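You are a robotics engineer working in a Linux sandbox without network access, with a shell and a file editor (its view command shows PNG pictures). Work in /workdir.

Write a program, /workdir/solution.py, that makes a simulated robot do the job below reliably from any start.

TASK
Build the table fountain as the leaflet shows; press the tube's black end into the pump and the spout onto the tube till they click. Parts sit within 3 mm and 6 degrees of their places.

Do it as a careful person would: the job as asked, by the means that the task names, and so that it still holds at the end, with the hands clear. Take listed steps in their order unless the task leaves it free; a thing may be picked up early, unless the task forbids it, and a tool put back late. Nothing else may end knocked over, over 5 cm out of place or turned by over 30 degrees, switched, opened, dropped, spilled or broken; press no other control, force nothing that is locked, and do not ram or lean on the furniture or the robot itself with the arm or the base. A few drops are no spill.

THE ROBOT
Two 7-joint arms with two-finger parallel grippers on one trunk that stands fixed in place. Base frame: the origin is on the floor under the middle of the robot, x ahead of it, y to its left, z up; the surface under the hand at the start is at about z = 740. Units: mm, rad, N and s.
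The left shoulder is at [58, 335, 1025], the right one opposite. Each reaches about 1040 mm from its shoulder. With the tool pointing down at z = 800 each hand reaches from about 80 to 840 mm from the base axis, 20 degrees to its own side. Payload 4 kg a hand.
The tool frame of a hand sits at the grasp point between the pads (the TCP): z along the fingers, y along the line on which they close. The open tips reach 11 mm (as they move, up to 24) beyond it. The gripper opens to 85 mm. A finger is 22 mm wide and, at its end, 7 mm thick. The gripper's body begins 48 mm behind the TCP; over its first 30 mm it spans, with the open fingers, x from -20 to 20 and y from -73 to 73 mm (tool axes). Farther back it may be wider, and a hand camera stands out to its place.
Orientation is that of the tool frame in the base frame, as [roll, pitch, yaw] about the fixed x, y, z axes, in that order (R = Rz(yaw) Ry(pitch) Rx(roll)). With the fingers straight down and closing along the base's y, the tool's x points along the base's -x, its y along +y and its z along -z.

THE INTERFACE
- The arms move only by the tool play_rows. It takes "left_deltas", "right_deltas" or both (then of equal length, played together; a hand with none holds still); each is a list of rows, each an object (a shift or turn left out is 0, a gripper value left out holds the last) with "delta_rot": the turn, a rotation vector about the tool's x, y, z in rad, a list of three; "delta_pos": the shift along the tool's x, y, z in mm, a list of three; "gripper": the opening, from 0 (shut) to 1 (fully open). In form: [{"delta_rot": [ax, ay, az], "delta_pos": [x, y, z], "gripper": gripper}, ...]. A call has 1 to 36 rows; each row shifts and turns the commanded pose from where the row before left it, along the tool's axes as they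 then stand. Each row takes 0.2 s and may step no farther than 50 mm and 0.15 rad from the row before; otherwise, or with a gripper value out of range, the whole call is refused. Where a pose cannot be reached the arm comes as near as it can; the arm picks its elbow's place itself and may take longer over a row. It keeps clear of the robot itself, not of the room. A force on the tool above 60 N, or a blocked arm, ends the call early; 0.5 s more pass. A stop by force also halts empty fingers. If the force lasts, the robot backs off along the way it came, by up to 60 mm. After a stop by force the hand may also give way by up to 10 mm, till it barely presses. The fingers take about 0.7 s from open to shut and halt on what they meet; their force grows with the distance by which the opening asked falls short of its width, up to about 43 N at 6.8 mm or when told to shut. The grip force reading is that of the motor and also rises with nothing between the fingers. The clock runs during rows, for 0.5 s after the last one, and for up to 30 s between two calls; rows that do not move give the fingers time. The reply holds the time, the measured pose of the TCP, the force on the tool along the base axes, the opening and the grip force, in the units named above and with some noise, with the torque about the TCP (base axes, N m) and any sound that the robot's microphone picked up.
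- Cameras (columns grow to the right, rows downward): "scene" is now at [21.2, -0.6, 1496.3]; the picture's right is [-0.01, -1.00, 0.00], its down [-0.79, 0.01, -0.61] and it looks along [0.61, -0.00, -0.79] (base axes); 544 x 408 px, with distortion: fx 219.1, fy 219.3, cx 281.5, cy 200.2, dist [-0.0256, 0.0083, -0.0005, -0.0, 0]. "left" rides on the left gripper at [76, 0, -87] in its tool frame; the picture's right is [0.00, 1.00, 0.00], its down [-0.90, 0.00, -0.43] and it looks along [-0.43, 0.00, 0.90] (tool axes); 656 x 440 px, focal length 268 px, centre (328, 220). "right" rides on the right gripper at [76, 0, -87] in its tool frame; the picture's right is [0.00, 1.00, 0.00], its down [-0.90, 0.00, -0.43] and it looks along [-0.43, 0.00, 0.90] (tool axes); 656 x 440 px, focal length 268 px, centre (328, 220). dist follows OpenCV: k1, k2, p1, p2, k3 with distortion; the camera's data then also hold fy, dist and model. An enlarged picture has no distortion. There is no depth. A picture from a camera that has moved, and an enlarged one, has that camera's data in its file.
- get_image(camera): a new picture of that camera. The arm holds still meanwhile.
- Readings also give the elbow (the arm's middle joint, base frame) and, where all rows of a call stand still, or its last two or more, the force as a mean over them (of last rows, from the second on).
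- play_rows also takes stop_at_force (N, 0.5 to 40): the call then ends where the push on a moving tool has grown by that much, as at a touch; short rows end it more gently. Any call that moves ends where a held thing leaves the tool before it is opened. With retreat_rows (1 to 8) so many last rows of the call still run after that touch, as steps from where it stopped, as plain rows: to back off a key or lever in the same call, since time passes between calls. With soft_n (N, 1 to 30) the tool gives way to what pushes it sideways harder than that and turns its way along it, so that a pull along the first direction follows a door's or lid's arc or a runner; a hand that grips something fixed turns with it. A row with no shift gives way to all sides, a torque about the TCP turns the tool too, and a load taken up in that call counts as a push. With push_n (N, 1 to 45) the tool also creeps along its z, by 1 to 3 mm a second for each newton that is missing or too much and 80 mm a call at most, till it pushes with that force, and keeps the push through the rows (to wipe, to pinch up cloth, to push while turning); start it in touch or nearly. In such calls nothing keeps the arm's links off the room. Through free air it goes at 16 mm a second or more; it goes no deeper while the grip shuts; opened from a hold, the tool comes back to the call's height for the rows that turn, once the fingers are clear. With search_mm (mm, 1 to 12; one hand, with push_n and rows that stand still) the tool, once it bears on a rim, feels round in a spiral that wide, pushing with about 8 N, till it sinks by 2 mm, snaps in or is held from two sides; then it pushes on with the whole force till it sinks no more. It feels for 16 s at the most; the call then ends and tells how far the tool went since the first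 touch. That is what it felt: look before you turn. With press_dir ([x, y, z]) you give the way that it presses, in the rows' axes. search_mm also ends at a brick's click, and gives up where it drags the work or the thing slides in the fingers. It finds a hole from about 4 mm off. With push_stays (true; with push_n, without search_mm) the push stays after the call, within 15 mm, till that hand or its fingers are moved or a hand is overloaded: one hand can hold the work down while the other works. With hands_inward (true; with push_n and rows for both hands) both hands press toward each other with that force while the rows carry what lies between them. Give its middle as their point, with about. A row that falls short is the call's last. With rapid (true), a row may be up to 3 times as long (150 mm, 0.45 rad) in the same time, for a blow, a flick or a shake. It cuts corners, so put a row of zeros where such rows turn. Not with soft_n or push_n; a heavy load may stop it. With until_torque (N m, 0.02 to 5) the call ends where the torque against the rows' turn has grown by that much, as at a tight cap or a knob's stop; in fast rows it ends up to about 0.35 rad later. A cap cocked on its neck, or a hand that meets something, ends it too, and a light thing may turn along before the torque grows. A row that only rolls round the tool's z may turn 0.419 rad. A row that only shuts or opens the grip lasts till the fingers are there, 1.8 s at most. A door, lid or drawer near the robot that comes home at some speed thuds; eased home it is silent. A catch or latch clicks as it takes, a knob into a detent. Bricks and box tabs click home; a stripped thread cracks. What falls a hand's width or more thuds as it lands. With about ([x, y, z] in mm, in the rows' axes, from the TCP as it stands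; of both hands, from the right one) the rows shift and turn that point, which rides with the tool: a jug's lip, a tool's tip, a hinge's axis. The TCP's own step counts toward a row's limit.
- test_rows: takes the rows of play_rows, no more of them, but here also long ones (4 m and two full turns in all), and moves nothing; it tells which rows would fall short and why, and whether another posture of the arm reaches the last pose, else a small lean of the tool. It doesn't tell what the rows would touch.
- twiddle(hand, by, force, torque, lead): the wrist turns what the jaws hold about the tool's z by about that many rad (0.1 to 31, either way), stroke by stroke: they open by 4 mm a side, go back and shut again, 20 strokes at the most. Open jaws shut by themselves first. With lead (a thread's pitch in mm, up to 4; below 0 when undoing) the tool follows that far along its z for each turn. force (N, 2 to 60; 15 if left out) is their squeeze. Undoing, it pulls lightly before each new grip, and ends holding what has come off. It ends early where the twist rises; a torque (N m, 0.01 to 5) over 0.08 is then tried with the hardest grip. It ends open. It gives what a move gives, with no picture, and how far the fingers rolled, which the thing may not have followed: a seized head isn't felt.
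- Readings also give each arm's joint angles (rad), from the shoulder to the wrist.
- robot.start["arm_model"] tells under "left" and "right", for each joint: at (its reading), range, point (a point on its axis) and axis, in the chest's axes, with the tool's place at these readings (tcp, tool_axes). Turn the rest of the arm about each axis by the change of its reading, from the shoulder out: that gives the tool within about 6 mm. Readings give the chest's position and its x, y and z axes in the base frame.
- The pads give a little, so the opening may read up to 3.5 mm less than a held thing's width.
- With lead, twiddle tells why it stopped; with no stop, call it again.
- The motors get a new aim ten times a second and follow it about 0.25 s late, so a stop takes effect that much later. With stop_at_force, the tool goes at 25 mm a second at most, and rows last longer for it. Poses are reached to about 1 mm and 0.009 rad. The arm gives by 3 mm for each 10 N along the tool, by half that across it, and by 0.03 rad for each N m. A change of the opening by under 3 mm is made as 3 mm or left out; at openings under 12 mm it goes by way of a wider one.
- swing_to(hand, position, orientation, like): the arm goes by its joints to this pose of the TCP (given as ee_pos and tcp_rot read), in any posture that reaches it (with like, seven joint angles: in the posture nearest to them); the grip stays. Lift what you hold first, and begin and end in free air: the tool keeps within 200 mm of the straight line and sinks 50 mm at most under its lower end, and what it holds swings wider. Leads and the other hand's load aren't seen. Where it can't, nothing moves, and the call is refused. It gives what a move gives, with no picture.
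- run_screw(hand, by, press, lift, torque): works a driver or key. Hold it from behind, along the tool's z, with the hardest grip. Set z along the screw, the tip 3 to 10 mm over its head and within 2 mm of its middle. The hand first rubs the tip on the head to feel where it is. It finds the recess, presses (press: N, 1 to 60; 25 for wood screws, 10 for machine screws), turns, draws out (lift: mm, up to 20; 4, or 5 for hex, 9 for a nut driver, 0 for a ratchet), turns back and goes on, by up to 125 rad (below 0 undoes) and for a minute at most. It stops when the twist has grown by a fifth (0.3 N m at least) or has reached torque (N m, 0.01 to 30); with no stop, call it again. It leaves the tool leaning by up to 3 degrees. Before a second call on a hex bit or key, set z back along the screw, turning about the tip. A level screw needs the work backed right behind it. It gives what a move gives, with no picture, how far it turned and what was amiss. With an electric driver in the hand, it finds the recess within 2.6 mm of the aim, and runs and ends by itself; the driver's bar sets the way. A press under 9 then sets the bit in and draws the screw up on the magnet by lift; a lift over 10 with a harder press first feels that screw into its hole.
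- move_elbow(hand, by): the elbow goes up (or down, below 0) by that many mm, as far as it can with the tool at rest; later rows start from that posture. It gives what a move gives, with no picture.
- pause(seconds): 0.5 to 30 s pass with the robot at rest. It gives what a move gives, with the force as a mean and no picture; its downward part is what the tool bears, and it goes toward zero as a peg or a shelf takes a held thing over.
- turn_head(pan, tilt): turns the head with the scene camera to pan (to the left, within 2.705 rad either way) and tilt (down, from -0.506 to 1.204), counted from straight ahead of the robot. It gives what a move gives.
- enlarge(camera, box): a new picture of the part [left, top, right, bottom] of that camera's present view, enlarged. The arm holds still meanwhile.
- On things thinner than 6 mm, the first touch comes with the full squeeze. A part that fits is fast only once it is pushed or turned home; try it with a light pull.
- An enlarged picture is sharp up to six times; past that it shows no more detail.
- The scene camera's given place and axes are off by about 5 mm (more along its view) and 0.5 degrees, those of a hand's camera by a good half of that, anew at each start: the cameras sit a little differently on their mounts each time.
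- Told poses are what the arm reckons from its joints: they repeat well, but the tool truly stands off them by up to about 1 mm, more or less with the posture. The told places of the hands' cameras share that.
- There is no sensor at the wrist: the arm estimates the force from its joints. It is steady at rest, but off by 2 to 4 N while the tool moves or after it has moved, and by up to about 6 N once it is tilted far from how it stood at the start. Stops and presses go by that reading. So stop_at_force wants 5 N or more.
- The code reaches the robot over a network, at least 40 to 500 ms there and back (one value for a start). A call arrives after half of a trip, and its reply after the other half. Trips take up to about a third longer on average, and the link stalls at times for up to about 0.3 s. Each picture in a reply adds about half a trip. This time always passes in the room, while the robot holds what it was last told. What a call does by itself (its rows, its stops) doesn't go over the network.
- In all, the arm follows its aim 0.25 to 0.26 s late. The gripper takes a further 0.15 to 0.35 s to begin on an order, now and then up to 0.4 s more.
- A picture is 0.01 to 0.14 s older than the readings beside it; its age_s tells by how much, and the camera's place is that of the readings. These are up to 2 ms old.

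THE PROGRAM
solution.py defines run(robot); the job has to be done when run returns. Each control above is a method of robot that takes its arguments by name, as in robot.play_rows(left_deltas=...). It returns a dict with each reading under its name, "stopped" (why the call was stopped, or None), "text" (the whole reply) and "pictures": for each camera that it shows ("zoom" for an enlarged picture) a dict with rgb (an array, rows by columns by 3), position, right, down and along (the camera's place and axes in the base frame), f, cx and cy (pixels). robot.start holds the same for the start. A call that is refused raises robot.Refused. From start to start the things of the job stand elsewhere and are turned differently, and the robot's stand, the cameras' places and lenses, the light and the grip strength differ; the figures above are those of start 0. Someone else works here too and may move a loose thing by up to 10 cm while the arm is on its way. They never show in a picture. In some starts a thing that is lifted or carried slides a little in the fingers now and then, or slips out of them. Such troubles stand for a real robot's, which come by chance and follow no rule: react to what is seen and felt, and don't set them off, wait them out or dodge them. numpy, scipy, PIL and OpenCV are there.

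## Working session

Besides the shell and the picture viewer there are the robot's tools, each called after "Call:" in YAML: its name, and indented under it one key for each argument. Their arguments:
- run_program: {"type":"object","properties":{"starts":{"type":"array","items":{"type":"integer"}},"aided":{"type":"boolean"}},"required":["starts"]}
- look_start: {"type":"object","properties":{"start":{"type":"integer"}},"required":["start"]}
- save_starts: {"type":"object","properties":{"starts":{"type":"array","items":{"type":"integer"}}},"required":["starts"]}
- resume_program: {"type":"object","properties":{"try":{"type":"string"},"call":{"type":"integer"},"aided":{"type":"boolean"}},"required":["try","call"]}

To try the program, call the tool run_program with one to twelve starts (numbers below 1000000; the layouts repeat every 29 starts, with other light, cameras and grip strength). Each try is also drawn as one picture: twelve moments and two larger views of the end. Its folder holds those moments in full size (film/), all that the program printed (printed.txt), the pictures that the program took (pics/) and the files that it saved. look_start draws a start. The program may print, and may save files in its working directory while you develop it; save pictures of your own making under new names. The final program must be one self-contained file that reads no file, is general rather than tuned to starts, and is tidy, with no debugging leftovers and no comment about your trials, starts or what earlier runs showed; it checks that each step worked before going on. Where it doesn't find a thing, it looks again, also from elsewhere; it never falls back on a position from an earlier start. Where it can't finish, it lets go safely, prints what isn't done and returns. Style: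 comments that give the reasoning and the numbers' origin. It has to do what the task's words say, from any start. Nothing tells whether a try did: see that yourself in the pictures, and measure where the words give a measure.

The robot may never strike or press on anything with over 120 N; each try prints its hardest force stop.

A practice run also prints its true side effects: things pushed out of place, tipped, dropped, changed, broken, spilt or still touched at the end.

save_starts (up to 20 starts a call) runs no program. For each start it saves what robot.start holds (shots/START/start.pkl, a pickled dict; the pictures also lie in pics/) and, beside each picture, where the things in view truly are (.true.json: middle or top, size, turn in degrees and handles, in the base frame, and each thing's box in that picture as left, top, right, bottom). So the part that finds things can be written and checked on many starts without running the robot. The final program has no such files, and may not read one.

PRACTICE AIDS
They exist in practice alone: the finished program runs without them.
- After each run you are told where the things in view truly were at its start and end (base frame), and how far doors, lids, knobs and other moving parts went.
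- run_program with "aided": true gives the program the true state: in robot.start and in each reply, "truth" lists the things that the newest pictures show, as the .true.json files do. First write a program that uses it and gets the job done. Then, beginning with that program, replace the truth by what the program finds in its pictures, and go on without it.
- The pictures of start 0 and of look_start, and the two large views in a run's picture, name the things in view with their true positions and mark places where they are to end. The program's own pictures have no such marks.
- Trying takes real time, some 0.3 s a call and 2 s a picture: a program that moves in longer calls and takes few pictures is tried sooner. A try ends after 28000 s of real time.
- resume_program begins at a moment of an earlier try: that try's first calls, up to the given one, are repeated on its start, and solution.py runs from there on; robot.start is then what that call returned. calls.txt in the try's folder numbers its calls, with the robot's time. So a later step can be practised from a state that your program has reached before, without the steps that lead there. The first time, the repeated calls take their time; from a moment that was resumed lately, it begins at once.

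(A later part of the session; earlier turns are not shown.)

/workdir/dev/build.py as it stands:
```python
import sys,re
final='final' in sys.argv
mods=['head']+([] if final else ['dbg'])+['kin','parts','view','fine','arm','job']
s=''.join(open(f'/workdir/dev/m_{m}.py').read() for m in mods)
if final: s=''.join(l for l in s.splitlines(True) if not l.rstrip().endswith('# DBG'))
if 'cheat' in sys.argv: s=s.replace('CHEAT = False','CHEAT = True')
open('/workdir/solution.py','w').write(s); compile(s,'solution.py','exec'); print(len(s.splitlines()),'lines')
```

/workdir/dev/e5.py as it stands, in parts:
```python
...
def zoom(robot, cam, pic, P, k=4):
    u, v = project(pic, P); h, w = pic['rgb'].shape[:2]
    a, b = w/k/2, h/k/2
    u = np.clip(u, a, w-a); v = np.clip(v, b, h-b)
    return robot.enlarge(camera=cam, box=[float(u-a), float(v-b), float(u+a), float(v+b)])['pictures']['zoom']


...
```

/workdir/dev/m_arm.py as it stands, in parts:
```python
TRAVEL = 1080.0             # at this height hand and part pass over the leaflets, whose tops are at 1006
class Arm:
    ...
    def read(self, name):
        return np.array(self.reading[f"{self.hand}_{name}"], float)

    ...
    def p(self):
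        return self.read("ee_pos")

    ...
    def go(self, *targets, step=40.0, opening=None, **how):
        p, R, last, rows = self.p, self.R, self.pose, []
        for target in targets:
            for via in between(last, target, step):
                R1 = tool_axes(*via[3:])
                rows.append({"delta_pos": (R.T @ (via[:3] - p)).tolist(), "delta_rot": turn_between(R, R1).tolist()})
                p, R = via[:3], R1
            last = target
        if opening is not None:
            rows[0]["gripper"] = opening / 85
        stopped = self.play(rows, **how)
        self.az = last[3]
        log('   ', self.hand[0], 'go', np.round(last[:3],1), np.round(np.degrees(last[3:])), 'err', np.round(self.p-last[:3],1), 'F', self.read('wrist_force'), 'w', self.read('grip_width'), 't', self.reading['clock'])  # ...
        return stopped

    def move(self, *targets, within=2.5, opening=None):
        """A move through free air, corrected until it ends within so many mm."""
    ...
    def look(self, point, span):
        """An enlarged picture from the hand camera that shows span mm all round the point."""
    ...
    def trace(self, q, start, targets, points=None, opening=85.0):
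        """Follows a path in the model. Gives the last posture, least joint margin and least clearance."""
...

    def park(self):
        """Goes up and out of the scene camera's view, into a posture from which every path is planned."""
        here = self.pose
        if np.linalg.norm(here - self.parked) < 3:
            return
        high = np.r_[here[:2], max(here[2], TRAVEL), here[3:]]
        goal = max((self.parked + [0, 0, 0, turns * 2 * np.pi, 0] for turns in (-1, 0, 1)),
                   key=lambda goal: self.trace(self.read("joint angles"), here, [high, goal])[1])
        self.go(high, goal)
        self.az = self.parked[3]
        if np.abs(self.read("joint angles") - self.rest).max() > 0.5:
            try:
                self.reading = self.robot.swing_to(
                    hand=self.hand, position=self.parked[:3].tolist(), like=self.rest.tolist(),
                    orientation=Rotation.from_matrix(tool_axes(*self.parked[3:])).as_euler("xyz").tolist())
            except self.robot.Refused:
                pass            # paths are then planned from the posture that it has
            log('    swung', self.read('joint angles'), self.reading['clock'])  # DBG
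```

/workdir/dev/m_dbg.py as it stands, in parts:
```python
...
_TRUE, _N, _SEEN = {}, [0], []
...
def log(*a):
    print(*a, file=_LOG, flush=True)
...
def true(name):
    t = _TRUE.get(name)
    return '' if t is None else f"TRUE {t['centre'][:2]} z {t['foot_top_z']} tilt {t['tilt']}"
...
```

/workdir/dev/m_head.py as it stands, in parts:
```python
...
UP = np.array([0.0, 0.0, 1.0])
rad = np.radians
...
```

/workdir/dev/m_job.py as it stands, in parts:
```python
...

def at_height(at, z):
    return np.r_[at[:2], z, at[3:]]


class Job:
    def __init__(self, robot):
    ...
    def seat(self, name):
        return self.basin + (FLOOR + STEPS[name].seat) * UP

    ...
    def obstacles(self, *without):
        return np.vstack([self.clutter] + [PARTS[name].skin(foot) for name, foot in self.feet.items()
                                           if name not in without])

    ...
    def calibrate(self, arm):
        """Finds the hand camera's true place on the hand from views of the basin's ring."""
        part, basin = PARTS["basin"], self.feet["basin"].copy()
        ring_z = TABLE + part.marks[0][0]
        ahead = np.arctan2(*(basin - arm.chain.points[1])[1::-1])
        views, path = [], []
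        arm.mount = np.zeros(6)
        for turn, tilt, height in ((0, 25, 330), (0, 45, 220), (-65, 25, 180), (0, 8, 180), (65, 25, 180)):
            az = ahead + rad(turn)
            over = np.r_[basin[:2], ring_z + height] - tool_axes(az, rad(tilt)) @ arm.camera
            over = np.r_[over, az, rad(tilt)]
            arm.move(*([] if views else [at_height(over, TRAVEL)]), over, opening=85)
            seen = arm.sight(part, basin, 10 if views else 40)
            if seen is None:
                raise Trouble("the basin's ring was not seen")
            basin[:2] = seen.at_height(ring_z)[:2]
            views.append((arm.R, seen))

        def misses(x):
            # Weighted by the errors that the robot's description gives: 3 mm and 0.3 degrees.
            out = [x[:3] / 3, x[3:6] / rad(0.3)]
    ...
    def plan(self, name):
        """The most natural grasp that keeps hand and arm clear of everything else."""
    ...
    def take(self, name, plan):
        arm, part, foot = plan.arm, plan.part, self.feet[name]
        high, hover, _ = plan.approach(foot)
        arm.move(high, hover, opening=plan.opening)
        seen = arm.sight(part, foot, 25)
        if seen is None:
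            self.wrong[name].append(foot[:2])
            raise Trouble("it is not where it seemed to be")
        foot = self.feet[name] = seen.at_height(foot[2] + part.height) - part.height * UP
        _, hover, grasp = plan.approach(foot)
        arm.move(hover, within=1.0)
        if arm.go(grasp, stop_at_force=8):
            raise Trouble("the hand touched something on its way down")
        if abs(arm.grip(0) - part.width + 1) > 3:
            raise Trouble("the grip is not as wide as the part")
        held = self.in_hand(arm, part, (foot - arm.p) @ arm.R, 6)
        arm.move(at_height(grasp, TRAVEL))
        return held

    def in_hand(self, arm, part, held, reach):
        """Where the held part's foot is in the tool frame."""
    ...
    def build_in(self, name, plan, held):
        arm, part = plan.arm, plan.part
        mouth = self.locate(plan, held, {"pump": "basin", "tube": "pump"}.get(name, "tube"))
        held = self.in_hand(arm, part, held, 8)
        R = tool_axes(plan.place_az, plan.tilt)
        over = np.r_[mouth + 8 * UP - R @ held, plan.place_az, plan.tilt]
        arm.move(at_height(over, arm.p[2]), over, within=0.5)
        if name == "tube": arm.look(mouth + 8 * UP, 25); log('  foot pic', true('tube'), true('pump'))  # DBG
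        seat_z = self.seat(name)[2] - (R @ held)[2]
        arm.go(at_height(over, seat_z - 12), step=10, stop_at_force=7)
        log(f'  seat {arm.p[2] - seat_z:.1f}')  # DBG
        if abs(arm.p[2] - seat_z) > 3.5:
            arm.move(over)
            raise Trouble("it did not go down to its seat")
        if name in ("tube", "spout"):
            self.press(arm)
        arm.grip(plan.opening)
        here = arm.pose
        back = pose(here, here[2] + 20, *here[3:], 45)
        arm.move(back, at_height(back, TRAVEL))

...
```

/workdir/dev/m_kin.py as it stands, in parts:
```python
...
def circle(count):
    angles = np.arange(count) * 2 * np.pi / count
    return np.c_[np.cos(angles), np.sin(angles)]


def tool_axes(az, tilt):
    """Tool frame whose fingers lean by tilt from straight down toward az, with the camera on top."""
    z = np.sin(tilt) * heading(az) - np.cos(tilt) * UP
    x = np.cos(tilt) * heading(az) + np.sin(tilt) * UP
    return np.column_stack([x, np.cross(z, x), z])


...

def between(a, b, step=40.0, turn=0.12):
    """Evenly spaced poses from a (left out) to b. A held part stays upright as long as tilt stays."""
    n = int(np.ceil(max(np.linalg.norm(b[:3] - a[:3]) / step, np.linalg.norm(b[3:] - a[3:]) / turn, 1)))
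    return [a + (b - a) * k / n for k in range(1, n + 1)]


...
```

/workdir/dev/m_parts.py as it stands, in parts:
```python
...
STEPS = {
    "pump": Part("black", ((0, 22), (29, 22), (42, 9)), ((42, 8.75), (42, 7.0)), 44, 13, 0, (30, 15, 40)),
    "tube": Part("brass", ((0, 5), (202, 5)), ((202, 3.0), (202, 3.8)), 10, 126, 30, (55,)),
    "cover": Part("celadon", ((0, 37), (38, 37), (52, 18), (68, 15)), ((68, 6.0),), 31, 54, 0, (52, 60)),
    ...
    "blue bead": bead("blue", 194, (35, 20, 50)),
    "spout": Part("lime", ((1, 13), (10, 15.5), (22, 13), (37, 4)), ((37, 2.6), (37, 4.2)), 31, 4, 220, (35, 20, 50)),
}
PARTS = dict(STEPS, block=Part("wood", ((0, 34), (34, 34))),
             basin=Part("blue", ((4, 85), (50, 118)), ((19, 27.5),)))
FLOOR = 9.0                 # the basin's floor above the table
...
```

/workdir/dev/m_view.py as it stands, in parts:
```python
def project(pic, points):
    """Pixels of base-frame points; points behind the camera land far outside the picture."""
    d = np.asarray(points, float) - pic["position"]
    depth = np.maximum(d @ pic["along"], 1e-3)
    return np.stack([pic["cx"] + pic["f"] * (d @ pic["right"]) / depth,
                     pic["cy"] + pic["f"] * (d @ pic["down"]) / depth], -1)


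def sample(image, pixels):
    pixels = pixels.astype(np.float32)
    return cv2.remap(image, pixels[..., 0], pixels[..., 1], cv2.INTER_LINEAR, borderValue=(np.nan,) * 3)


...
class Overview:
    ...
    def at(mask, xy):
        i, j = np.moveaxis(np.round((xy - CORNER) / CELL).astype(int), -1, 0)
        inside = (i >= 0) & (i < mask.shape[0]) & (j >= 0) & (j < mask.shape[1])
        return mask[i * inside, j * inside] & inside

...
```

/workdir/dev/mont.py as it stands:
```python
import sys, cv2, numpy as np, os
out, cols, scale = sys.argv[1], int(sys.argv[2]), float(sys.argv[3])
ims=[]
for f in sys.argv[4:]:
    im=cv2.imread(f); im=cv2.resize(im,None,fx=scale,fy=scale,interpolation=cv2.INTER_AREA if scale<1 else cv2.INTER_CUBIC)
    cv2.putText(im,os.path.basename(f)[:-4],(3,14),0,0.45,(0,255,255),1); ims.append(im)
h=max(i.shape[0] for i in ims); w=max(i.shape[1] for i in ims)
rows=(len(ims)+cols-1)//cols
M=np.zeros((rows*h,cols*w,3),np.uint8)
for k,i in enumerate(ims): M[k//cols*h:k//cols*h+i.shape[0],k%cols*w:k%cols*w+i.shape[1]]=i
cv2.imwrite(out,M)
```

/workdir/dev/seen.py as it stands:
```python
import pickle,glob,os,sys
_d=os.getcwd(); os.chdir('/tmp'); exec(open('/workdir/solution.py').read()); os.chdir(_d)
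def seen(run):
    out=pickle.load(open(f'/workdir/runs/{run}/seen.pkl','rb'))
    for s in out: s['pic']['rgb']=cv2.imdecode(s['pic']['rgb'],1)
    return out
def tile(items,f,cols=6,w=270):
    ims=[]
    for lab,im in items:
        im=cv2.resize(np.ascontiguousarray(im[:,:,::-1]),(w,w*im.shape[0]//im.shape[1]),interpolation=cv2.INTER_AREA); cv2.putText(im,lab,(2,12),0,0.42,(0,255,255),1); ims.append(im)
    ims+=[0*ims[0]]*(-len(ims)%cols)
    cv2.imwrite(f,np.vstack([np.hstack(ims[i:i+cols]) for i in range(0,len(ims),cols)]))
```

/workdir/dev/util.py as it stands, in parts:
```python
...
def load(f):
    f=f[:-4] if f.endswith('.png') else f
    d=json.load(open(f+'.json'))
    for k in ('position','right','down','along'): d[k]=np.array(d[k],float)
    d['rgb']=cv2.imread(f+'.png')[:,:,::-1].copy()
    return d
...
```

View /tmp/a.png

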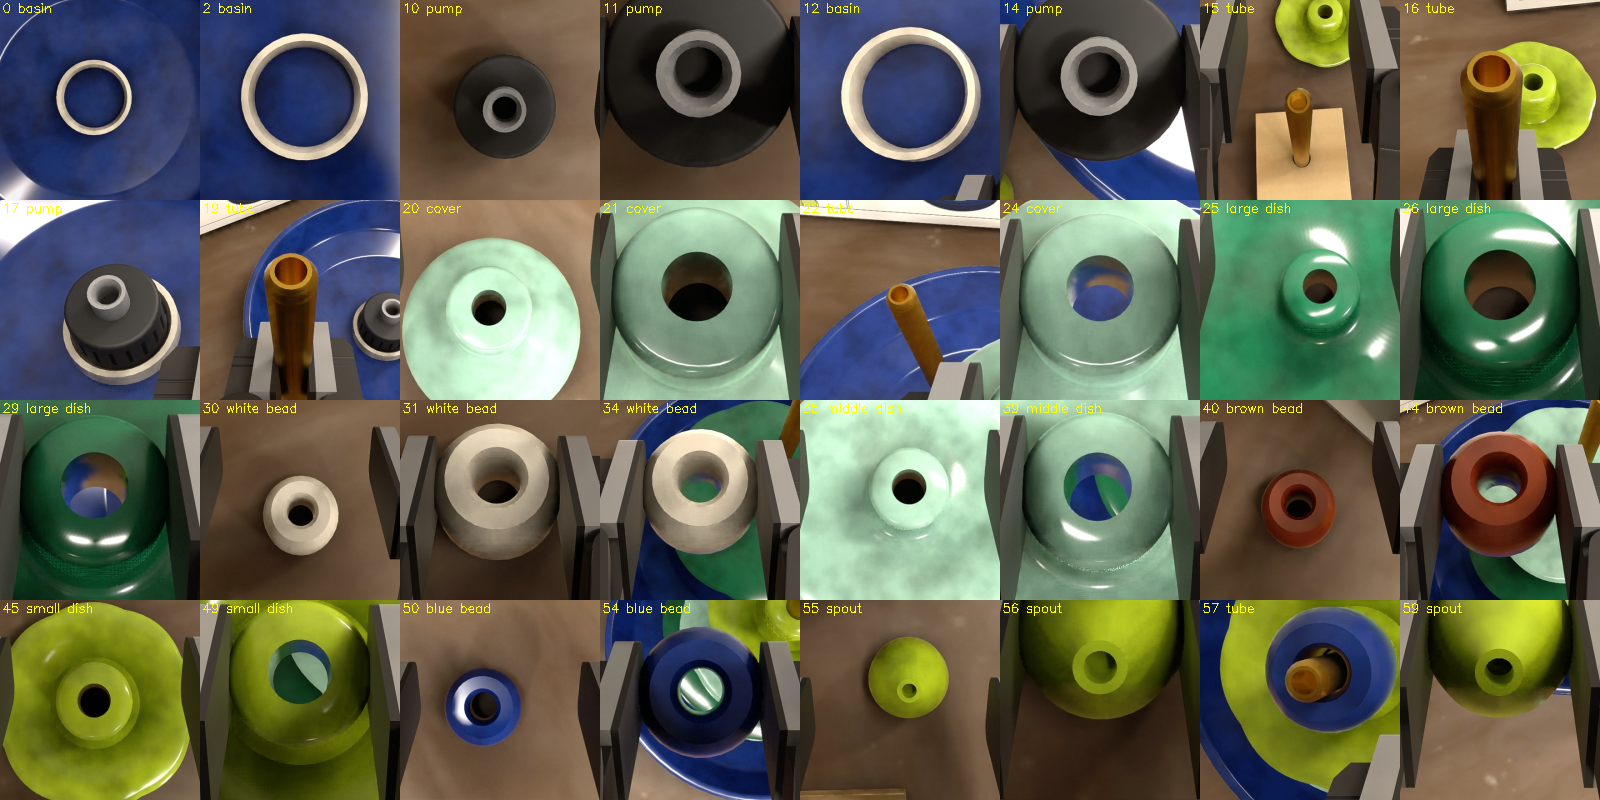

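```bash
cd /workdir && cat > /tmp/v.py <<'E'
exec(open('/workdir/dev/seen.py').read())
from scipy.signal import find_peaks
S=seen('010_start5')+seen('010_start0')[10:]
P={}
rs=np.arange(1.5,32,0.05); w=np.c_[circle(90),np.zeros(90)]
for s in S[10:]:
    pic=s['pic']; c=s['found']
    col=cv2.GaussianBlur(np.sqrt(pic['rgb'].astype(np.float32)),(0,0),1)
    pol=sample(col,project(pic,c+w[:,None]*rs[:,None]))
    g=np.linalg.norm(ndimage.gaussian_filter(np.nan_to_num(pol),(0.5,1.5,0),(0,1,0)),axis=2)
    g=g/(g+3*np.median(g))
    P.setdefault(s['name'],[]).append(g.mean(0))
for k,v in P.items():
    m=np.mean(v,0); pk=find_peaks(m,prominence=0.04)[0]
    print(k,len(v),[(round(rs[i],2),round(m[i],2)) for i in pk])
E
python3 /tmp/v.py | sed 's/np.float[0-9]*//g'; python3 dev/mont.py /tmp/a.png 2 1 runs/010_start5/pics/076_zoom.png $(ls runs/010_start0/pics/07[3-9]_zoom.png | tail -1)
```

```text
pump 10 [((5.05), (0.67)), ((6.75), (0.78)), ((8.6), (0.92)), ((13.65), (0.3)), ((18.5), (0.38))]
basin 4 [((1.85), (0.21)), ((23.15), (0.65)), ((24.4), (0.84)), ((27.55), (0.93))]
tube 38 [((2.95), (0.93)), ((3.8), (0.85))]
cover 6 [((2.35), (0.57)), ((6.05), (0.94)), ((13.7), (0.67)), ((14.45), (0.66)), ((24.8), (0.3))]
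large dish 6 [((2.45), (0.45)), ((5.95), (0.91)), ((9.55), (0.47)), ((12.6), (0.65)), ((23.15), (0.23))]
white bead 6 [((6.3), (0.73)), ((7.6), (0.73)), ((12.55), (0.72)), ((14.0), (0.5)), ((23.5), (0.28))]
middle dish 6 [((2.65), (0.49)), ((5.95), (0.94)), ((9.4), (0.35)), ((13.6), (0.64)), ((23.1), (0.23))]
brown bead 6 [((1.65), (0.5)), ((6.45), (0.63)), ((7.55), (0.87)), ((12.55), (0.77)), ((13.9), (0.48)), ((17.05), (0.4)), ((18.75), (0.41)), ((23.7), (0.26))]
small dish 6 [((1.7), (0.42)), ((6.05), (0.9)), ((13.85), (0.72)), ((16.4), (0.39)), ((23.0), (0.29))]
blue bead 6 [((5.8), (0.81)), ((7.6), (0.83)), ((12.6), (0.74)), ((15.5), (0.73)), ((23.65), (0.26))]
spout 6 [((2.5), (0.94)), ((4.2), (0.8)), ((12.9), (0.53)), ((16.65), (0.39)), ((21.5), (0.25))][ WARN:0@0.005] global loadsave.cpp:275 findDecoder imread_('runs/010_start5/pics/076_zoom.png'): can't open/read file: check file path/integrity
Traceback (most recent call last):
  File "/workdir/dev/mont.py", line 5, in <module>
    im=cv2.imread(f); im=cv2.resize(im,None,fx=scale,fy=scale,interpolation=cv2.INTER_AREA if scale<1 else cv2.INTER_CUBIC)
                         ~~~~~~~~~~^^^^^^^^^^^^^^^^^^^^^^^^^^^^^^^^^^^^^^^^^^^^^^^^^^^^^^^^^^^^^^^^^^^^^^^^^^^^^^^^^^^^^^^^
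cv2.error: OpenCV(4.12.0) /io/opencv/modules/imgproc/src/resize.cpp:4208: error: (-215:Assertion failed) !ssize.empty() in function 'resize'
```

View /tmp/a.png

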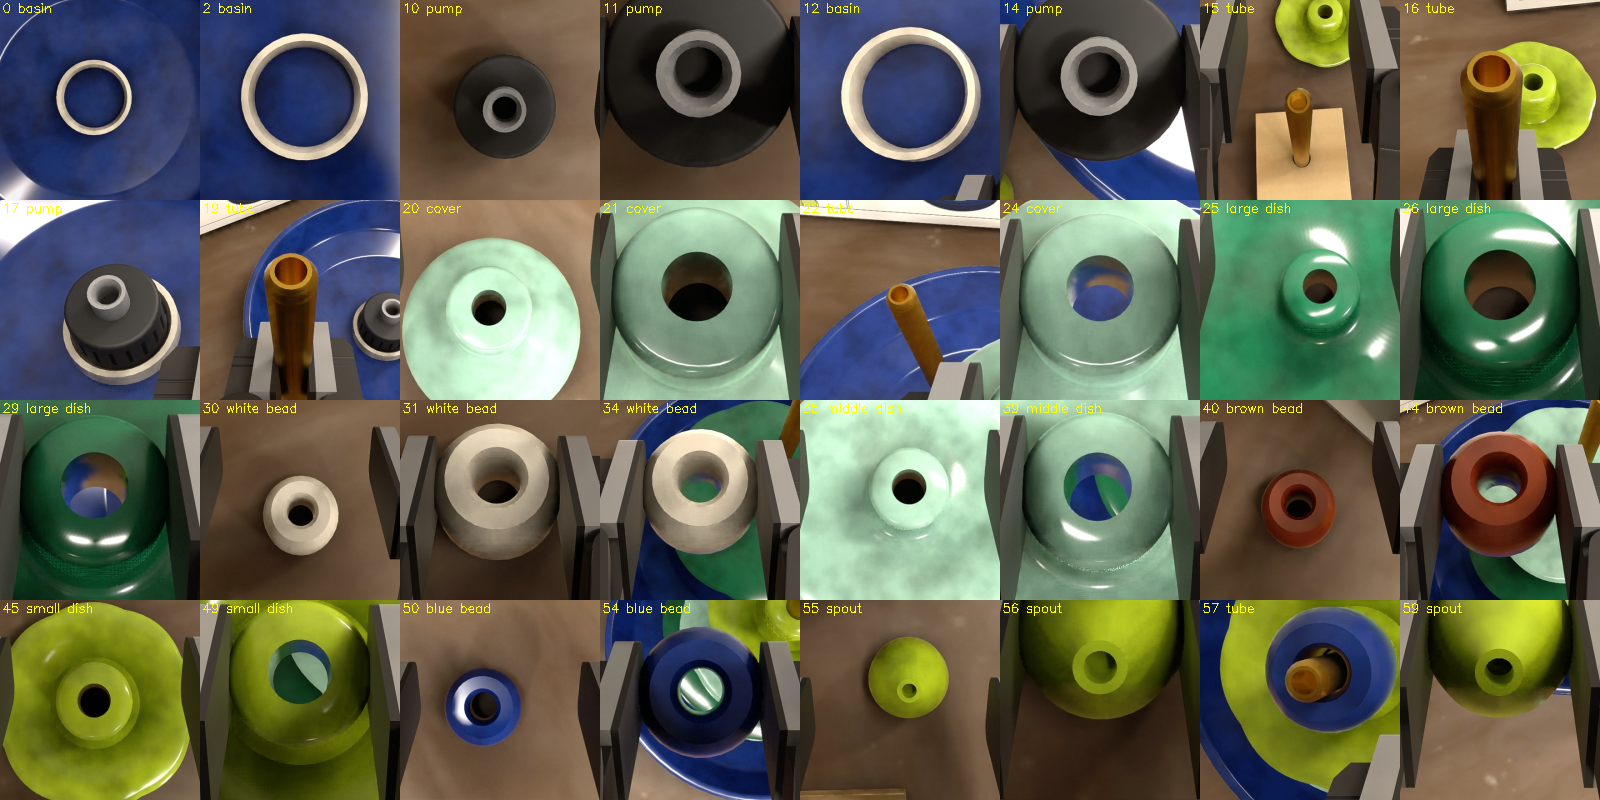

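```bash
cd /workdir && ls runs/010_start5/pics | grep png | tr '\n' ' ' | cut -c1-700; python3 - <<'E'
import json,glob
for r in ('010_start5','010_start0'):
    print([ (f[-13:-5], round(json.load(open(f))['position'][2])) for f in sorted(glob.glob(f'/workdir/runs/{r}/pics/*zoom.json'))[18:30]])
E
```

```text
000_left.png 000_right.png 000_scene.png 007_scene.png 008_zoom.png 009_zoom.png 011_zoom.png 014_zoom.png 016_zoom.png 019_zoom.png 021_zoom.png 026_zoom.png 029_zoom.png 031_zoom.png 034_zoom.png 036_zoom.png 044_scene.png 045_zoom.png 046_zoom.png 049_zoom.png 054_zoom.png 058_zoom.png 060_zoom.png 061_zoom.png 073_scene.png 074_zoom.png 075_zoom.png 077_zoom.png 082_zoom.png 086_zoom.png 088_zoom.png 089_zoom.png 095_zoom.png 111_scene.png 112_zoom.png 113_zoom.png 115_zoom.png 121_zoom.png 125_zoom.png 127_zoom.png 128_zoom.png 137_scene.png 138_zoom.png 139_zoom.png 141_zoom.png 146_zoom.png 149_zoom.png 151_zoom.png 152_zoom.png 164_scene.png 165_zoom.png 166_zoom.png 168_zoom.png 172
[('061_zoom', 964), ('074_zoom', 1499), ('075_zoom', 1499), ('077_zoom', 1105), ('082_zoom', 1005), ('086_zoom', 1074), ('088_zoom', 1075), ('089_zoom', 1075), ('095_zoom', 1057), ('112_zoom', 1499), ('113_zoom', 1499), ('115_zoom', 980)]
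[('059_zoom', 966), ('070_zoom', 1499), ('071_zoom', 1499), ('074_zoom', 1104), ('080_zoom', 1006), ('083_zoom', 1076), ('086_zoom', 1077), ('087_zoom', 1077), ('090_zoom', 1057), ('106_zoom', 1499), ('107_zoom', 1499), ('109_zoom', 979)]
```

```bash
cd /workdir && python3 dev/mont.py /tmp/a.png 2 1 runs/010_start5/pics/095_zoom.png runs/010_start0/pics/090_zoom.png
```

```text
(no output)
```

View /tmp/a.png

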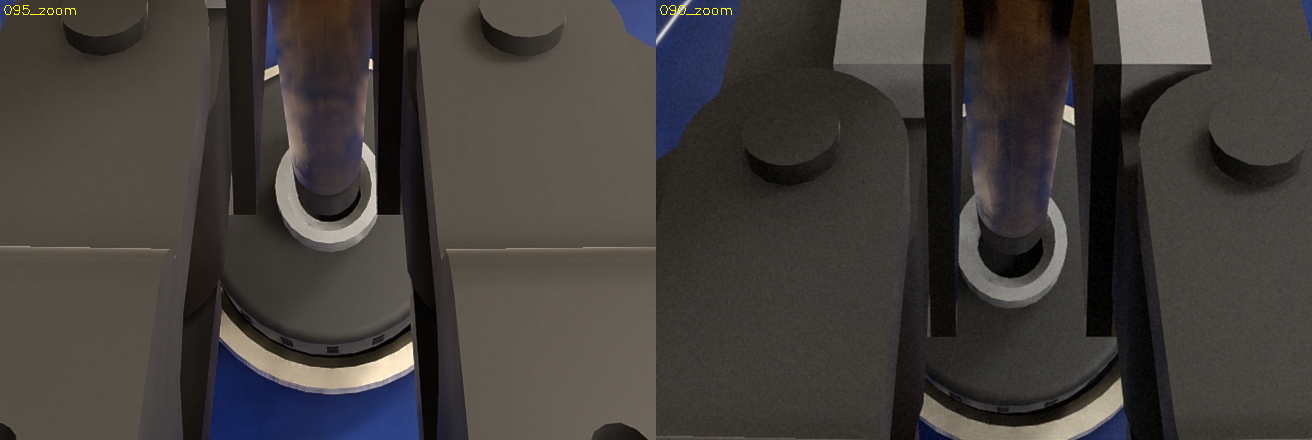

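```bash
cd /workdir && python3 - <<'E'
def sub(f,a,b,n=1):
    s=open(f).read(); assert a in s,(f,a); open(f,'w').write(s.replace(a,b,n))
P='dev/m_parts.py'
sub(P,'((42, 8.75), (42, 7.0))','((42, 8.55), (42, 6.75))')
sub(P,'((202, 3.0), (202, 3.8))','((202, 2.9), (202, 3.8))')
sub(P,'((37, 2.6), (37, 4.2))','((37, 2.5), (37, 4.2))')
sub(P,'((19, 27.5),)','((19, 27.5), (19, 24.4))')
A='dev/m_arm.py'
sub(A,"'t', self.reading['clock'])  # DBG\n        return stopped","'t', self.reading['clock'], 'q', np.round(self.read('joint angles'),1))  # DBG\n        return stopped")
s=open(A).read(); i=s.index('    def park(self):')
s=s[:i]+'''    def park(self):
        """Goes up and out of the scene camera's view, into the posture from which paths are planned."""
        here, q = self.pose, self.read("joint angles")
        if np.linalg.norm(here - self.parked) < 3:
            return
        high = at_height(here, max(here[2], TRAVEL))
        margin, turns = max((self.trace(q, here, [high, self.parked + [0, 0, 0, turns * 2 * np.pi, 0]])[1], turns)
                            for turns in (-1, 0, 1))
        self.go(high, *([self.parked + [0, 0, 0, turns * 2 * np.pi, 0]] if margin > 0 else []))
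        if np.abs(self.read("joint angles") - self.rest).max() > 0.6 or margin <= 0:
            try:
                self.reading = self.robot.swing_to(
                    hand=self.hand, position=self.parked[:3].tolist(), like=self.rest.tolist(),
                    orientation=Rotation.from_matrix(tool_axes(*self.parked[3:])).as_euler("xyz").tolist())
            except self.robot.Refused as why:
                log('    REFUSED', why)  # DBG
                pass            # paths are then planned from the posture that it has
            log('    swung', margin, self.read('joint angles'), self.reading['clock'])  # DBG
        self.az = self.parked[3]
'''
open(A,'w').write(s)
J='dev/m_job.py'
sub(J,'''def at_height(at, z):
    return np.r_[at[:2], z, at[3:]]


''','')
sub('dev/m_kin.py','def between(','''def at_height(at, z):
    return np.r_[at[:2], z, at[3:]]


def between(''')
sub(J,'''        views, path = [], []
        arm.mount = np.zeros(6)
        for turn, tilt, height in ((0, 25, 330), (0, 45, 220), (-65, 25, 180), (0, 8, 180), (65, 25, 180)):
            az = ahead + rad(turn)
            over = np.r_[basin[:2], ring_z + height] - tool_axes(az, rad(tilt)) @ arm.camera
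            over = np.r_[over, az, rad(tilt)]
            arm.move(*([] if views else [at_height(over, TRAVEL)]), over, opening=85)
''','''        views, points = [], self.obstacles()
        arm.mount = np.zeros(6)
        for turn, tilt, height in ((0, 35, 330), (-60, 35, 180), (60, 35, 180), (0, 15, 180), (0, 50, 220)):
            for share in (1.0, 0.7, 0.4):
                az = ahead + rad(turn) * share
                over = np.r_[np.r_[basin[:2], ring_z + height] - tool_axes(az, rad(tilt)) @ arm.camera, az, rad(tilt)]
                path = [over] if views else [at_height(over, TRAVEL), over]
                _, margin, clear = arm.trace(arm.read("joint angles"), arm.pose, path, points)
                if margin > 0.15 and clear > 10:
                    break
            else:
                log('  SKIPPED view', turn, tilt, margin, clear)  # DBG
                continue
            arm.move(*path, opening=85)
''')
sub(J,'''        if name == "tube": arm.look(mouth + 8 * UP, 25); log('  foot pic', true('tube'), true('pump'))  # DBG
        seat_z = self.seat(name)[2] - (R @ held)[2]
        arm.go(at_height(over, seat_z - 12), step=10, stop_at_force=7)
''','''        seated = np.r_[self.seat(name) - R @ held, over[3:]]
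        seat_z = seated[2]
        lean = mouth[:2] - self.basin[:2]
        log('  lean', lean)  # DBG
        if name in ("pump", "tube", "spout") or np.linalg.norm(lean) < 1.8:
            path = [at_height(over, seat_z - 12)]
        else:
            path = [at_height(over, over[2] - 8 - part.height), at_height(seated, over[2] - 20 - part.height), at_height(seated, seat_z - 12)]
        arm.go(*path, step=10, stop_at_force=7)
''')
sub(J,'''        held = self.in_hand(arm, part, held, 8)
        R =''','''        held = self.in_hand(arm, part, held, 8)
        if name == "tube": f = arm.p + arm.R @ held; p = arm.look(f, 20); _SEEN.append(dict(name='foot', foot=f, true=_TRUE['tube'] if _TRUE else None, az=plan.place_az, pic={**p, 'rgb': cv2.imencode('.jpg', p['rgb'], [1, 97])[1]}))  # DBG
        R =''')
sub(J,'''        arm.move(at_height(grasp, TRAVEL))
''','''        arm.move(at_height(grasp, TRAVEL))
''')
E
python3 dev/build.py; cat > dev/sum.py <<'E'
import sys,glob,re
for d in sorted(glob.glob(f'/workdir/runs/{sys.argv[1]}_*'),key=lambda d:int(d.split('start')[-1])):
    print('##',d.split('/')[-1]); cur=''
    for l in open(d+'/log.txt'):
        if l.startswith('=='): cur=l[3:].strip()
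        bad=any(k in l for k in ('TROUBLE','SKIP','REFUSED','NOTE')) or ('TEXT' in l and 'as much as was asked' not in l and "['heard: snap']" not in l)
        m=re.search(r'held .* change \[(.*?)\]',l)
        if m and sum(float(v)**2 for v in m.group(1).split())>2.0**2: bad=True
        m=re.search(r'score (\S+) share (\S+)',l)
        if m and (float(m.group(1))<0.5 or float(m.group(2))<0.55): bad=True
        m=re.search(r'lean \[(.*?)\]',l)
        if m and sum(float(v)**2 for v in m.group(1).split())>2.0**2: bad=True
        if bad: print('  ',cur,'|',l.strip()[:int(sys.argv[2]) if len(sys.argv)>2 else 150])
E
```

```text
855 lines
```

Call:
run_program:
  starts: [0,1,2,3,4,6,7,8]
  aided: true

```text
start 0: the program ran to its end; ended at 436 s after 281 calls; force stops 0; side effects: none; picture: runs/011_start0/film.png
truly, at the start (base frame, mm): cordless fountain pump middle [470.0, 156.0, 761.0], turned 94.0 degrees; pump cover middle [652.0, 216.0, 774.0], turned -85.0 degrees; large fountain dish middle [511.0, -250.0, 753.0], turned -100.0 degrees; white glazed bead middle [493.0, 45.0, 752.0], turned -11.0 degrees; middle fountain dish middle [706.0, -195.0, 753.0], turned -85.0 degrees; brown glazed bead middle [907.0, 270.0, 752.0], turned -127.0 degrees; small fountain dish middle [748.0, 179.0, 753.0], turned -90.0 degrees; blue glazed bead middle [574.0, 413.0, 752.0], turned 9.0 degrees; brass riser tube middle [748.0, 299.0, 847.0], turned 112.0 degrees; bud spout middle [414.0, 20.0, 758.0], turned -133.0 degrees; tube block middle [748.0, 299.0, 757.0], turned -68.0 degrees; fountain basin middle [680.0, 20.0, 765.0], turned -90.0 degrees
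truly, at the end (base frame, mm): cordless fountain pump middle [681.0, 19.0, 770.0], turned 91.0 degrees; pump cover middle [681.0, 20.0, 783.0], turned -99.0 degrees; large fountain dish middle [680.0, 19.0, 830.0], turned -65.0 degrees; white glazed bead middle [681.0, 19.0, 855.0], turned 45.0 degrees; middle fountain dish middle [681.0, 20.0, 880.0], turned -68.0 degrees; brown glazed bead middle [680.0, 19.0, 905.0], turned -109.0 degrees; small fountain dish middle [681.0, 19.0, 930.0], turned -63.0 degrees; blue glazed bead middle [681.0, 19.0, 955.0], turned -28.0 degrees; brass riser tube middle [681.0, 19.0, 880.0], turned 88.0 degrees; bud spout middle [681.0, 19.0, 988.0], turned -118.0 degrees; keyed mould end middle [580.0, -552.0, 779.0], turned -80.0 degrees; middle mould piece middle [620.0, -458.0, 779.0], turned 80.0 degrees; slip funnel middle [575.0, -675.0, 769.0], turned -90.0 degrees; socketed mould end middle [700.0, -545.0, 779.0], turned -102.0 degrees
truly, parts that move: door lever turns from 0 (shut) to 40 (open) degrees: -0 at the start, -0 to -0 on the way, -0 at the end

start 1: the program ran to its end; ended at 26 s after 10 calls; force stops 0; side effects: none; picture: runs/011_start1/film.png
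truly, at the start (base frame, mm): cordless fountain pump middle [574.0, 361.0, 761.0], turned 140.0 degrees; pump cover middle [642.0, 253.0, 774.0], turned 64.0 degrees; large fountain dish middle [549.0, -258.0, 753.0], turned -52.0 degrees; middle fountain dish middle [724.0, -156.0, 753.0], turned -95.0 degrees; brown glazed bead middle [480.0, 309.0, 752.0], turned -123.0 degrees; small fountain dish middle [750.0, 220.0, 753.0], turned -90.0 degrees; blue glazed bead middle [418.0, 146.0, 752.0], turned 39.0 degrees; brass riser tube middle [765.0, 328.0, 847.0], turned 109.0 degrees; bud spout middle [420.0, 48.0, 758.0], turned 64.0 degrees; middle mould piece middle [570.0, -408.0, 779.0], turned 80.0 degrees; fountain basin middle [630.0, 70.0, 765.0], turned -90.0 degrees; keyed mould end middle [530.0, -502.0, 779.0], turned -80.0 degrees; tube block middle [765.0, 328.0, 757.0], turned -71.0 degrees; socketed mould end middle [650.0, -495.0, 779.0], turned -102.0 degrees
truly, at the end (base frame, mm): cordless fountain pump middle [574.0, 361.0, 761.0], turned 140.0 degrees; pump cover middle [642.0, 253.0, 774.0], turned 64.0 degrees; large fountain dish middle [549.0, -258.0, 753.0], turned -52.0 degrees; white glazed bead middle [755.0, 501.0, 752.0], turned 87.0 degrees; middle fountain dish middle [724.0, -156.0, 753.0], turned -95.0 degrees; brown glazed bead middle [480.0, 309.0, 752.0], turned -123.0 degrees; small fountain dish middle [750.0, 220.0, 753.0], turned -90.0 degrees; blue glazed bead middle [418.0, 146.0, 752.0], turned 39.0 degrees; brass riser tube middle [765.0, 328.0, 847.0], turned 109.0 degrees; bud spout middle [420.0, 48.0, 758.0], turned 64.0 degrees; fountain basin middle [630.0, 70.0, 765.0], turned -90.0 degrees; leaflet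 middle [903.0, 58.0, 873.0], turned -90.0 degrees; tube block middle [765.0, 328.0, 757.0], turned -71.0 degrees; keyed mould end middle [530.0, -502.0, 779.0], turned -80.0 degrees; middle mould piece middle [570.0, -408.0, 779.0], turned 80.0 degrees; slip funnel middle [525.0, -625.0, 769.0], turned -90.0 degrees
stopped after [] the basin's ring was not seen

start 2: the program ran to its end; ended at 443 s after 285 calls; force stops 0; side effects: none; picture: runs/011_start2/film.png
truly, at the start (base frame, mm): cordless fountain pump middle [454.0, 60.0, 761.0], turned -174.0 degrees; pump cover middle [621.0, 239.0, 774.0], turned 95.0 degrees; large fountain dish middle [563.0, -287.0, 753.0], turned 165.0 degrees; white glazed bead middle [891.0, 268.0, 752.0], turned -26.0 degrees; middle fountain dish middle [725.0, -224.0, 753.0], turned -92.0 degrees; brown glazed bead middle [555.0, 130.0, 752.0], turned 35.0 degrees; small fountain dish middle [636.0, 132.0, 753.0], turned -93.0 degrees; blue glazed bead middle [398.0, 166.0, 752.0], turned -3.0 degrees; brass riser tube middle [722.0, 276.0, 847.0], turned 89.0 degrees; bud spout middle [436.0, -26.0, 758.0], turned -79.0 degrees; fountain basin middle [630.0, -30.0, 765.0], turned -90.0 degrees
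truly, at the end (base frame, mm): cordless fountain pump middle [629.0, -30.0, 770.0], turned -171.0 degrees; pump cover middle [629.0, -30.0, 783.0], turned 74.0 degrees; large fountain dish middle [629.0, -30.0, 830.0], turned -152.0 degrees; white glazed bead middle [629.0, -30.0, 855.0], turned -26.0 degrees; middle fountain dish middle [629.0, -29.0, 880.0], turned -74.0 degrees; brown glazed bead middle [630.0, -30.0, 905.0], turned 26.0 degrees; small fountain dish middle [630.0, -30.0, 930.0], turned -56.0 degrees; blue glazed bead middle [630.0, -30.0, 955.0], turned -31.0 degrees; brass riser tube middle [629.0, -30.0, 880.0], turned 62.0 degrees; bud spout middle [629.0, -30.0, 988.0], turned -90.0 degrees; middle mould piece middle [570.0, -508.0, 779.0], turned 80.0 degrees; keyed mould end middle [531.0, -601.0, 779.0], turned -80.0 degrees; socketed mould end middle [650.0, -595.0, 779.0], turned -102.0 degrees; slip funnel middle [525.0, -725.0, 769.0], turned -90.0 degrees
truly, parts that move: door lever turns from 0 (shut) to 40 (open) degrees: -0 at the start, -0 to -0 on the way, -0 at the end

start 3: the program ran to its end; ended at 470 s after 287 calls; force stops 0; side effects: none; picture: runs/011_start3/film.png
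truly, at the start (base frame, mm): cordless fountain pump middle [473.0, -82.0, 761.0], turned -100.0 degrees; pump cover middle [651.0, 128.0, 774.0], turned -70.0 degrees; large fountain dish middle [600.0, -377.0, 753.0], turned -88.0 degrees; white glazed bead middle [735.0, 167.0, 752.0], turned 1.0 degrees; middle fountain dish middle [770.0, -297.0, 753.0], turned -73.0 degrees; brown glazed bead middle [721.0, 308.0, 752.0], turned 149.0 degrees; small fountain dish middle [867.0, 228.0, 753.0], turned -19.0 degrees; blue glazed bead middle [523.0, 151.0, 752.0], turned -114.0 degrees; brass riser tube middle [743.0, 232.0, 847.0], turned 98.0 degrees; bud spout middle [422.0, -227.0, 758.0], turned -121.0 degrees; tube block middle [743.0, 232.0, 757.0], turned -82.0 degrees; fountain basin middle [680.0, -80.0, 765.0], turned -90.0 degrees
truly, at the end (base frame, mm): cordless fountain pump middle [680.0, -79.0, 770.0], turned -108.0 degrees; pump cover middle [680.0, -78.0, 783.0], turned -84.0 degrees; large fountain dish middle [680.0, -79.0, 830.0], turned -62.0 degrees; white glazed bead middle [681.0, -78.0, 855.0], turned -22.0 degrees; middle fountain dish middle [679.0, -79.0, 880.0], turned -46.0 degrees; brown glazed bead middle [680.0, -78.0, 905.0], turned 139.0 degrees; small fountain dish middle [680.0, -79.0, 930.0], turned -12.0 degrees; blue glazed bead middle [680.0, -79.0, 955.0], turned -127.0 degrees; brass riser tube middle [680.0, -79.0, 880.0], turned 73.0 degrees; bud spout middle [680.0, -79.0, 988.0], turned -65.0 degrees; middle mould piece middle [620.0, -558.0, 779.0], turned 80.0 degrees; keyed mould end middle [581.0, -651.0, 779.0], turned -80.0 degrees
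truly, parts that move: door lever turns from 0 (shut) to 40 (open) degrees: -0 at the start, -0 to -0 on the way, -0 at the end

start 4: the program ran to its end; ended at 496 s after 294 calls; force stops 0; side effects: none; picture: runs/011_start4/film.png
truly, at the start (base frame, mm): cordless fountain pump middle [548.0, 245.0, 761.0], turned 82.0 degrees; pump cover middle [446.0, 27.0, 774.0], turned 115.0 degrees; large fountain dish middle [568.0, -261.0, 753.0], turned 8.0 degrees; white glazed bead middle [579.0, 343.0, 752.0], turned 9.0 degrees; middle fountain dish middle [731.0, -178.0, 753.0], turned -87.0 degrees; brown glazed bead middle [469.0, 179.0, 752.0], turned -17.0 degrees; small fountain dish middle [690.0, 188.0, 753.0], turned -92.0 degrees; blue glazed bead middle [499.0, 315.0, 752.0], turned -83.0 degrees; brass riser tube middle [694.0, 314.0, 847.0], turned 110.0 degrees; bud spout middle [494.0, -136.0, 758.0], turned -76.0 degrees; tube block middle [694.0, 314.0, 757.0], turned -70.0 degrees; middle mould piece middle [570.0, -458.0, 779.0], turned 80.0 degrees; fountain basin middle [630.0, 20.0, 765.0], turned -90.0 degrees; keyed mould end middle [530.0, -552.0, 779.0], turned -80.0 degrees
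truly, at the end (base frame, mm): cordless fountain pump middle [630.0, 20.0, 770.0], turned 64.0 degrees; pump cover middle [630.0, 19.0, 783.0], turned 99.0 degrees; large fountain dish middle [630.0, 20.0, 830.0], turned 28.0 degrees; white glazed bead middle [630.0, 20.0, 855.0], turned 48.0 degrees; middle fountain dish middle [630.0, 20.0, 880.0], turned -70.0 degrees; brown glazed bead middle [631.0, 20.0, 905.0], turned -39.0 degrees; small fountain dish middle [630.0, 19.0, 930.0], turned -66.0 degrees; blue glazed bead middle [630.0, 19.0, 955.0], turned -138.0 degrees; brass riser tube middle [630.0, 20.0, 880.0], turned 80.0 degrees; bud spout middle [630.0, 20.0, 988.0], turned -65.0 degrees; keyed mould end middle [530.0, -552.0, 779.0], turned -80.0 degrees; middle mould piece middle [570.0, -458.0, 779.0], turned 80.0 degrees; slip funnel middle [525.0, -675.0, 769.0], turned -90.0 degrees; socketed mould end middle [650.0, -545.0, 779.0], turned -102.0 degrees; slip funnel middle [525.0, -721.0, 769.0], turned -90.0 degrees
spout stopped in row 4 (right hand): the held thing left the tool; the commanded pose is now the measured one

start 6: the program ran to its end; ended at 288 s after 165 calls; force stops 0; side effects: ft bead white is still touched; picture: runs/011_start6/film.png
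truly, at the start (base frame, mm): cordless fountain pump middle [528.0, 228.0, 761.0], turned -91.0 degrees; pump cover middle [461.0, 330.0, 774.0], turned 146.0 degrees; large fountain dish middle [486.0, -264.0, 753.0], turned 109.0 degrees; white glazed bead middle [562.0, 383.0, 752.0], turned 107.0 degrees; middle fountain dish middle [700.0, -231.0, 753.0], turned -103.0 degrees; brown glazed bead middle [748.0, 275.0, 752.0], turned 51.0 degrees; small fountain dish middle [732.0, 176.0, 753.0], turned -91.0 degrees; blue glazed bead middle [483.0, 136.0, 752.0], turned 18.0 degrees; brass riser tube middle [612.0, 286.0, 847.0], turned 128.0 degrees; bud spout middle [432.0, -5.0, 758.0], turned 177.0 degrees; tube block middle [612.0, 286.0, 757.0], turned -52.0 degrees; fountain basin middle [630.0, -30.0, 765.0], turned -90.0 degrees
truly, at the end (base frame, mm): cordless fountain pump middle [631.0, -30.0, 770.0], turned -123.0 degrees; pump cover middle [631.0, -30.0, 783.0], turned 94.0 degrees; large fountain dish middle [630.0, -31.0, 830.0], turned 143.0 degrees; white glazed bead middle [629.0, -31.0, 997.0], turned 40.0 degrees; middle fountain dish middle [700.0, -231.0, 753.0], turned -103.0 degrees; brown glazed bead middle [748.0, 275.0, 752.0], turned 51.0 degrees; small fountain dish middle [732.0, 176.0, 753.0], turned -91.0 degrees; blue glazed bead middle [483.0, 136.0, 752.0], turned 18.0 degrees; brass riser tube middle [631.0, -30.0, 880.0], turned 101.0 degrees; bud spout middle [432.0, -5.0, 758.0], turned 177.0 degrees; fountain basin middle [630.0, -30.0, 765.0], turned -90.0 degrees; leaflet middle [899.0, -30.0, 873.0], turned -90.0 degrees; middle mould piece middle [570.0, -508.0, 779.0], turned 80.0 degrees; keyed mould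 end middle [531.0, -601.0, 779.0], turned -80.0 degrees; tube block middle [612.0, 286.0, 757.0], turned -52.0 degrees; socketed mould end middle [650.0, -595.0, 779.0], turned -102.0 degrees
pump it is not where it seemed to be
stopped after ['large dish'] it did not go down to its seat

start 7: the program ran to its end; ended at 405 s after 244 calls; force stops 0; side effects: ft bead blue is still touched; picture: runs/011_start7/film.png
truly, at the start (base frame, mm): cordless fountain pump middle [483.0, 162.0, 761.0], turned 5.0 degrees; pump cover middle [571.0, 441.0, 774.0], turned -18.0 degrees; large fountain dish middle [480.0, -170.0, 753.0], turned -79.0 degrees; white glazed bead middle [528.0, 229.0, 752.0], turned -17.0 degrees; middle fountain dish middle [737.0, -135.0, 753.0], turned -80.0 degrees; brown glazed bead middle [592.0, 228.0, 752.0], turned -68.0 degrees; small fountain dish middle [778.0, 228.0, 753.0], turned -96.0 degrees; blue glazed bead middle [888.0, 371.0, 752.0], turned 110.0 degrees; brass riser tube middle [711.0, 325.0, 847.0], turned 91.0 degrees; bud spout middle [477.0, 1.0, 758.0], turned -166.0 degrees; fountain basin middle [680.0, 70.0, 765.0], turned -90.0 degrees; tube block middle [711.0, 325.0, 757.0], turned -89.0 degrees; middle mould piece middle [620.0, -408.0, 779.0], turned 80.0 degrees
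truly, at the end (base frame, mm): cordless fountain pump middle [680.0, 69.0, 770.0], turned 4.0 degrees; pump cover middle [680.0, 70.0, 783.0], turned -73.0 degrees; large fountain dish middle [679.0, 70.0, 830.0], turned -52.0 degrees; white glazed bead middle [681.0, 70.0, 855.0], turned -33.0 degrees; middle fountain dish middle [681.0, 68.0, 880.0], turned -68.0 degrees; brown glazed bead middle [680.0, 69.0, 905.0], turned -80.0 degrees; small fountain dish middle [681.0, 69.0, 930.0], turned -74.0 degrees; blue glazed bead middle [680.0, 70.0, 998.0], turned 85.0 degrees; brass riser tube middle [680.0, 69.0, 880.0], turned 70.0 degrees; bud spout middle [477.0, 1.0, 758.0], turned -166.0 degrees; fountain basin middle [680.0, 70.0, 765.0], turned -90.0 degrees; leaflet middle [949.0, 70.0, 873.0], turned -90.0 degrees; tube block middle [711.0, 325.0, 757.0], turned -89.0 degrees; keyed mould end middle [580.0, -502.0, 779.0], turned -80.0 degrees; middle mould piece middle [620.0, -408.0, 779.0], turned 80.0 degrees; slip funnel middle [575.0, -625.0, 769.0], turned -90.0 degrees
truly, parts that move: door lever turns from 0 (shut) to 40 (open) degrees: -0 at the start, -0 to -0 on the way, -0 at the end
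stopped after ['small dish'] it did not go down to its seat

start 8: the program ran to its end; ended at 498 s after 274 calls; force stops 0; side effects: ft bud is still touched; picture: runs/011_start8/film.png
truly, at the start (base frame, mm): cordless fountain pump middle [455.0, -75.0, 761.0], turned -170.0 degrees; pump cover middle [562.0, 305.0, 774.0], turned -171.0 degrees; large fountain dish middle [549.0, -265.0, 753.0], turned 47.0 degrees; white glazed bead middle [814.0, 289.0, 752.0], turned -72.0 degrees; middle fountain dish middle [735.0, -155.0, 753.0], turned -90.0 degrees; brown glazed bead middle [366.0, 196.0, 752.0], turned -7.0 degrees; small fountain dish middle [697.0, 190.0, 753.0], turned -87.0 degrees; blue glazed bead middle [737.0, 422.0, 752.0], turned 154.0 degrees; brass riser tube middle [735.0, 281.0, 847.0], turned 93.0 degrees; bud spout middle [770.0, -261.0, 758.0], turned -101.0 degrees; middle mould piece middle [570.0, -458.0, 779.0], turned 80.0 degrees; fountain basin middle [630.0, 20.0, 765.0], turned -90.0 degrees; keyed mould end middle [530.0, -551.0, 779.0], turned -80.0 degrees; socketed mould end middle [650.0, -545.0, 779.0], turned -102.0 degrees
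truly, at the end (base frame, mm): pump cover middle [632.0, 19.0, 783.0], turned 143.0 degrees; large fountain dish middle [631.0, 19.0, 830.0], turned 69.0 degrees; white glazed bead middle [632.0, 20.0, 855.0], turned -106.0 degrees; middle fountain dish middle [632.0, 18.0, 880.0], turned -83.0 degrees; brown glazed bead middle [631.0, 18.0, 905.0], turned -36.0 degrees; small fountain dish middle [633.0, 19.0, 930.0], turned -96.0 degrees; blue glazed bead middle [633.0, 19.0, 955.0], turned 117.0 degrees; bud spout middle [632.0, 17.0, 1006.0], turned -73.0 degrees; fountain basin middle [630.0, 20.0, 765.0], turned -90.0 degrees; leaflet middle [899.0, 20.0, 873.0], turned -90.0 degrees; tube block middle [735.0, 282.0, 757.0], turned -87.0 degrees
truly, parts that move: door lever turns from 0 (shut) to 40 (open) degrees: -0 at the start, -0 to -0 on the way, -0 at the end
stopped after ['blue bead'] it did not go down to its seat
```

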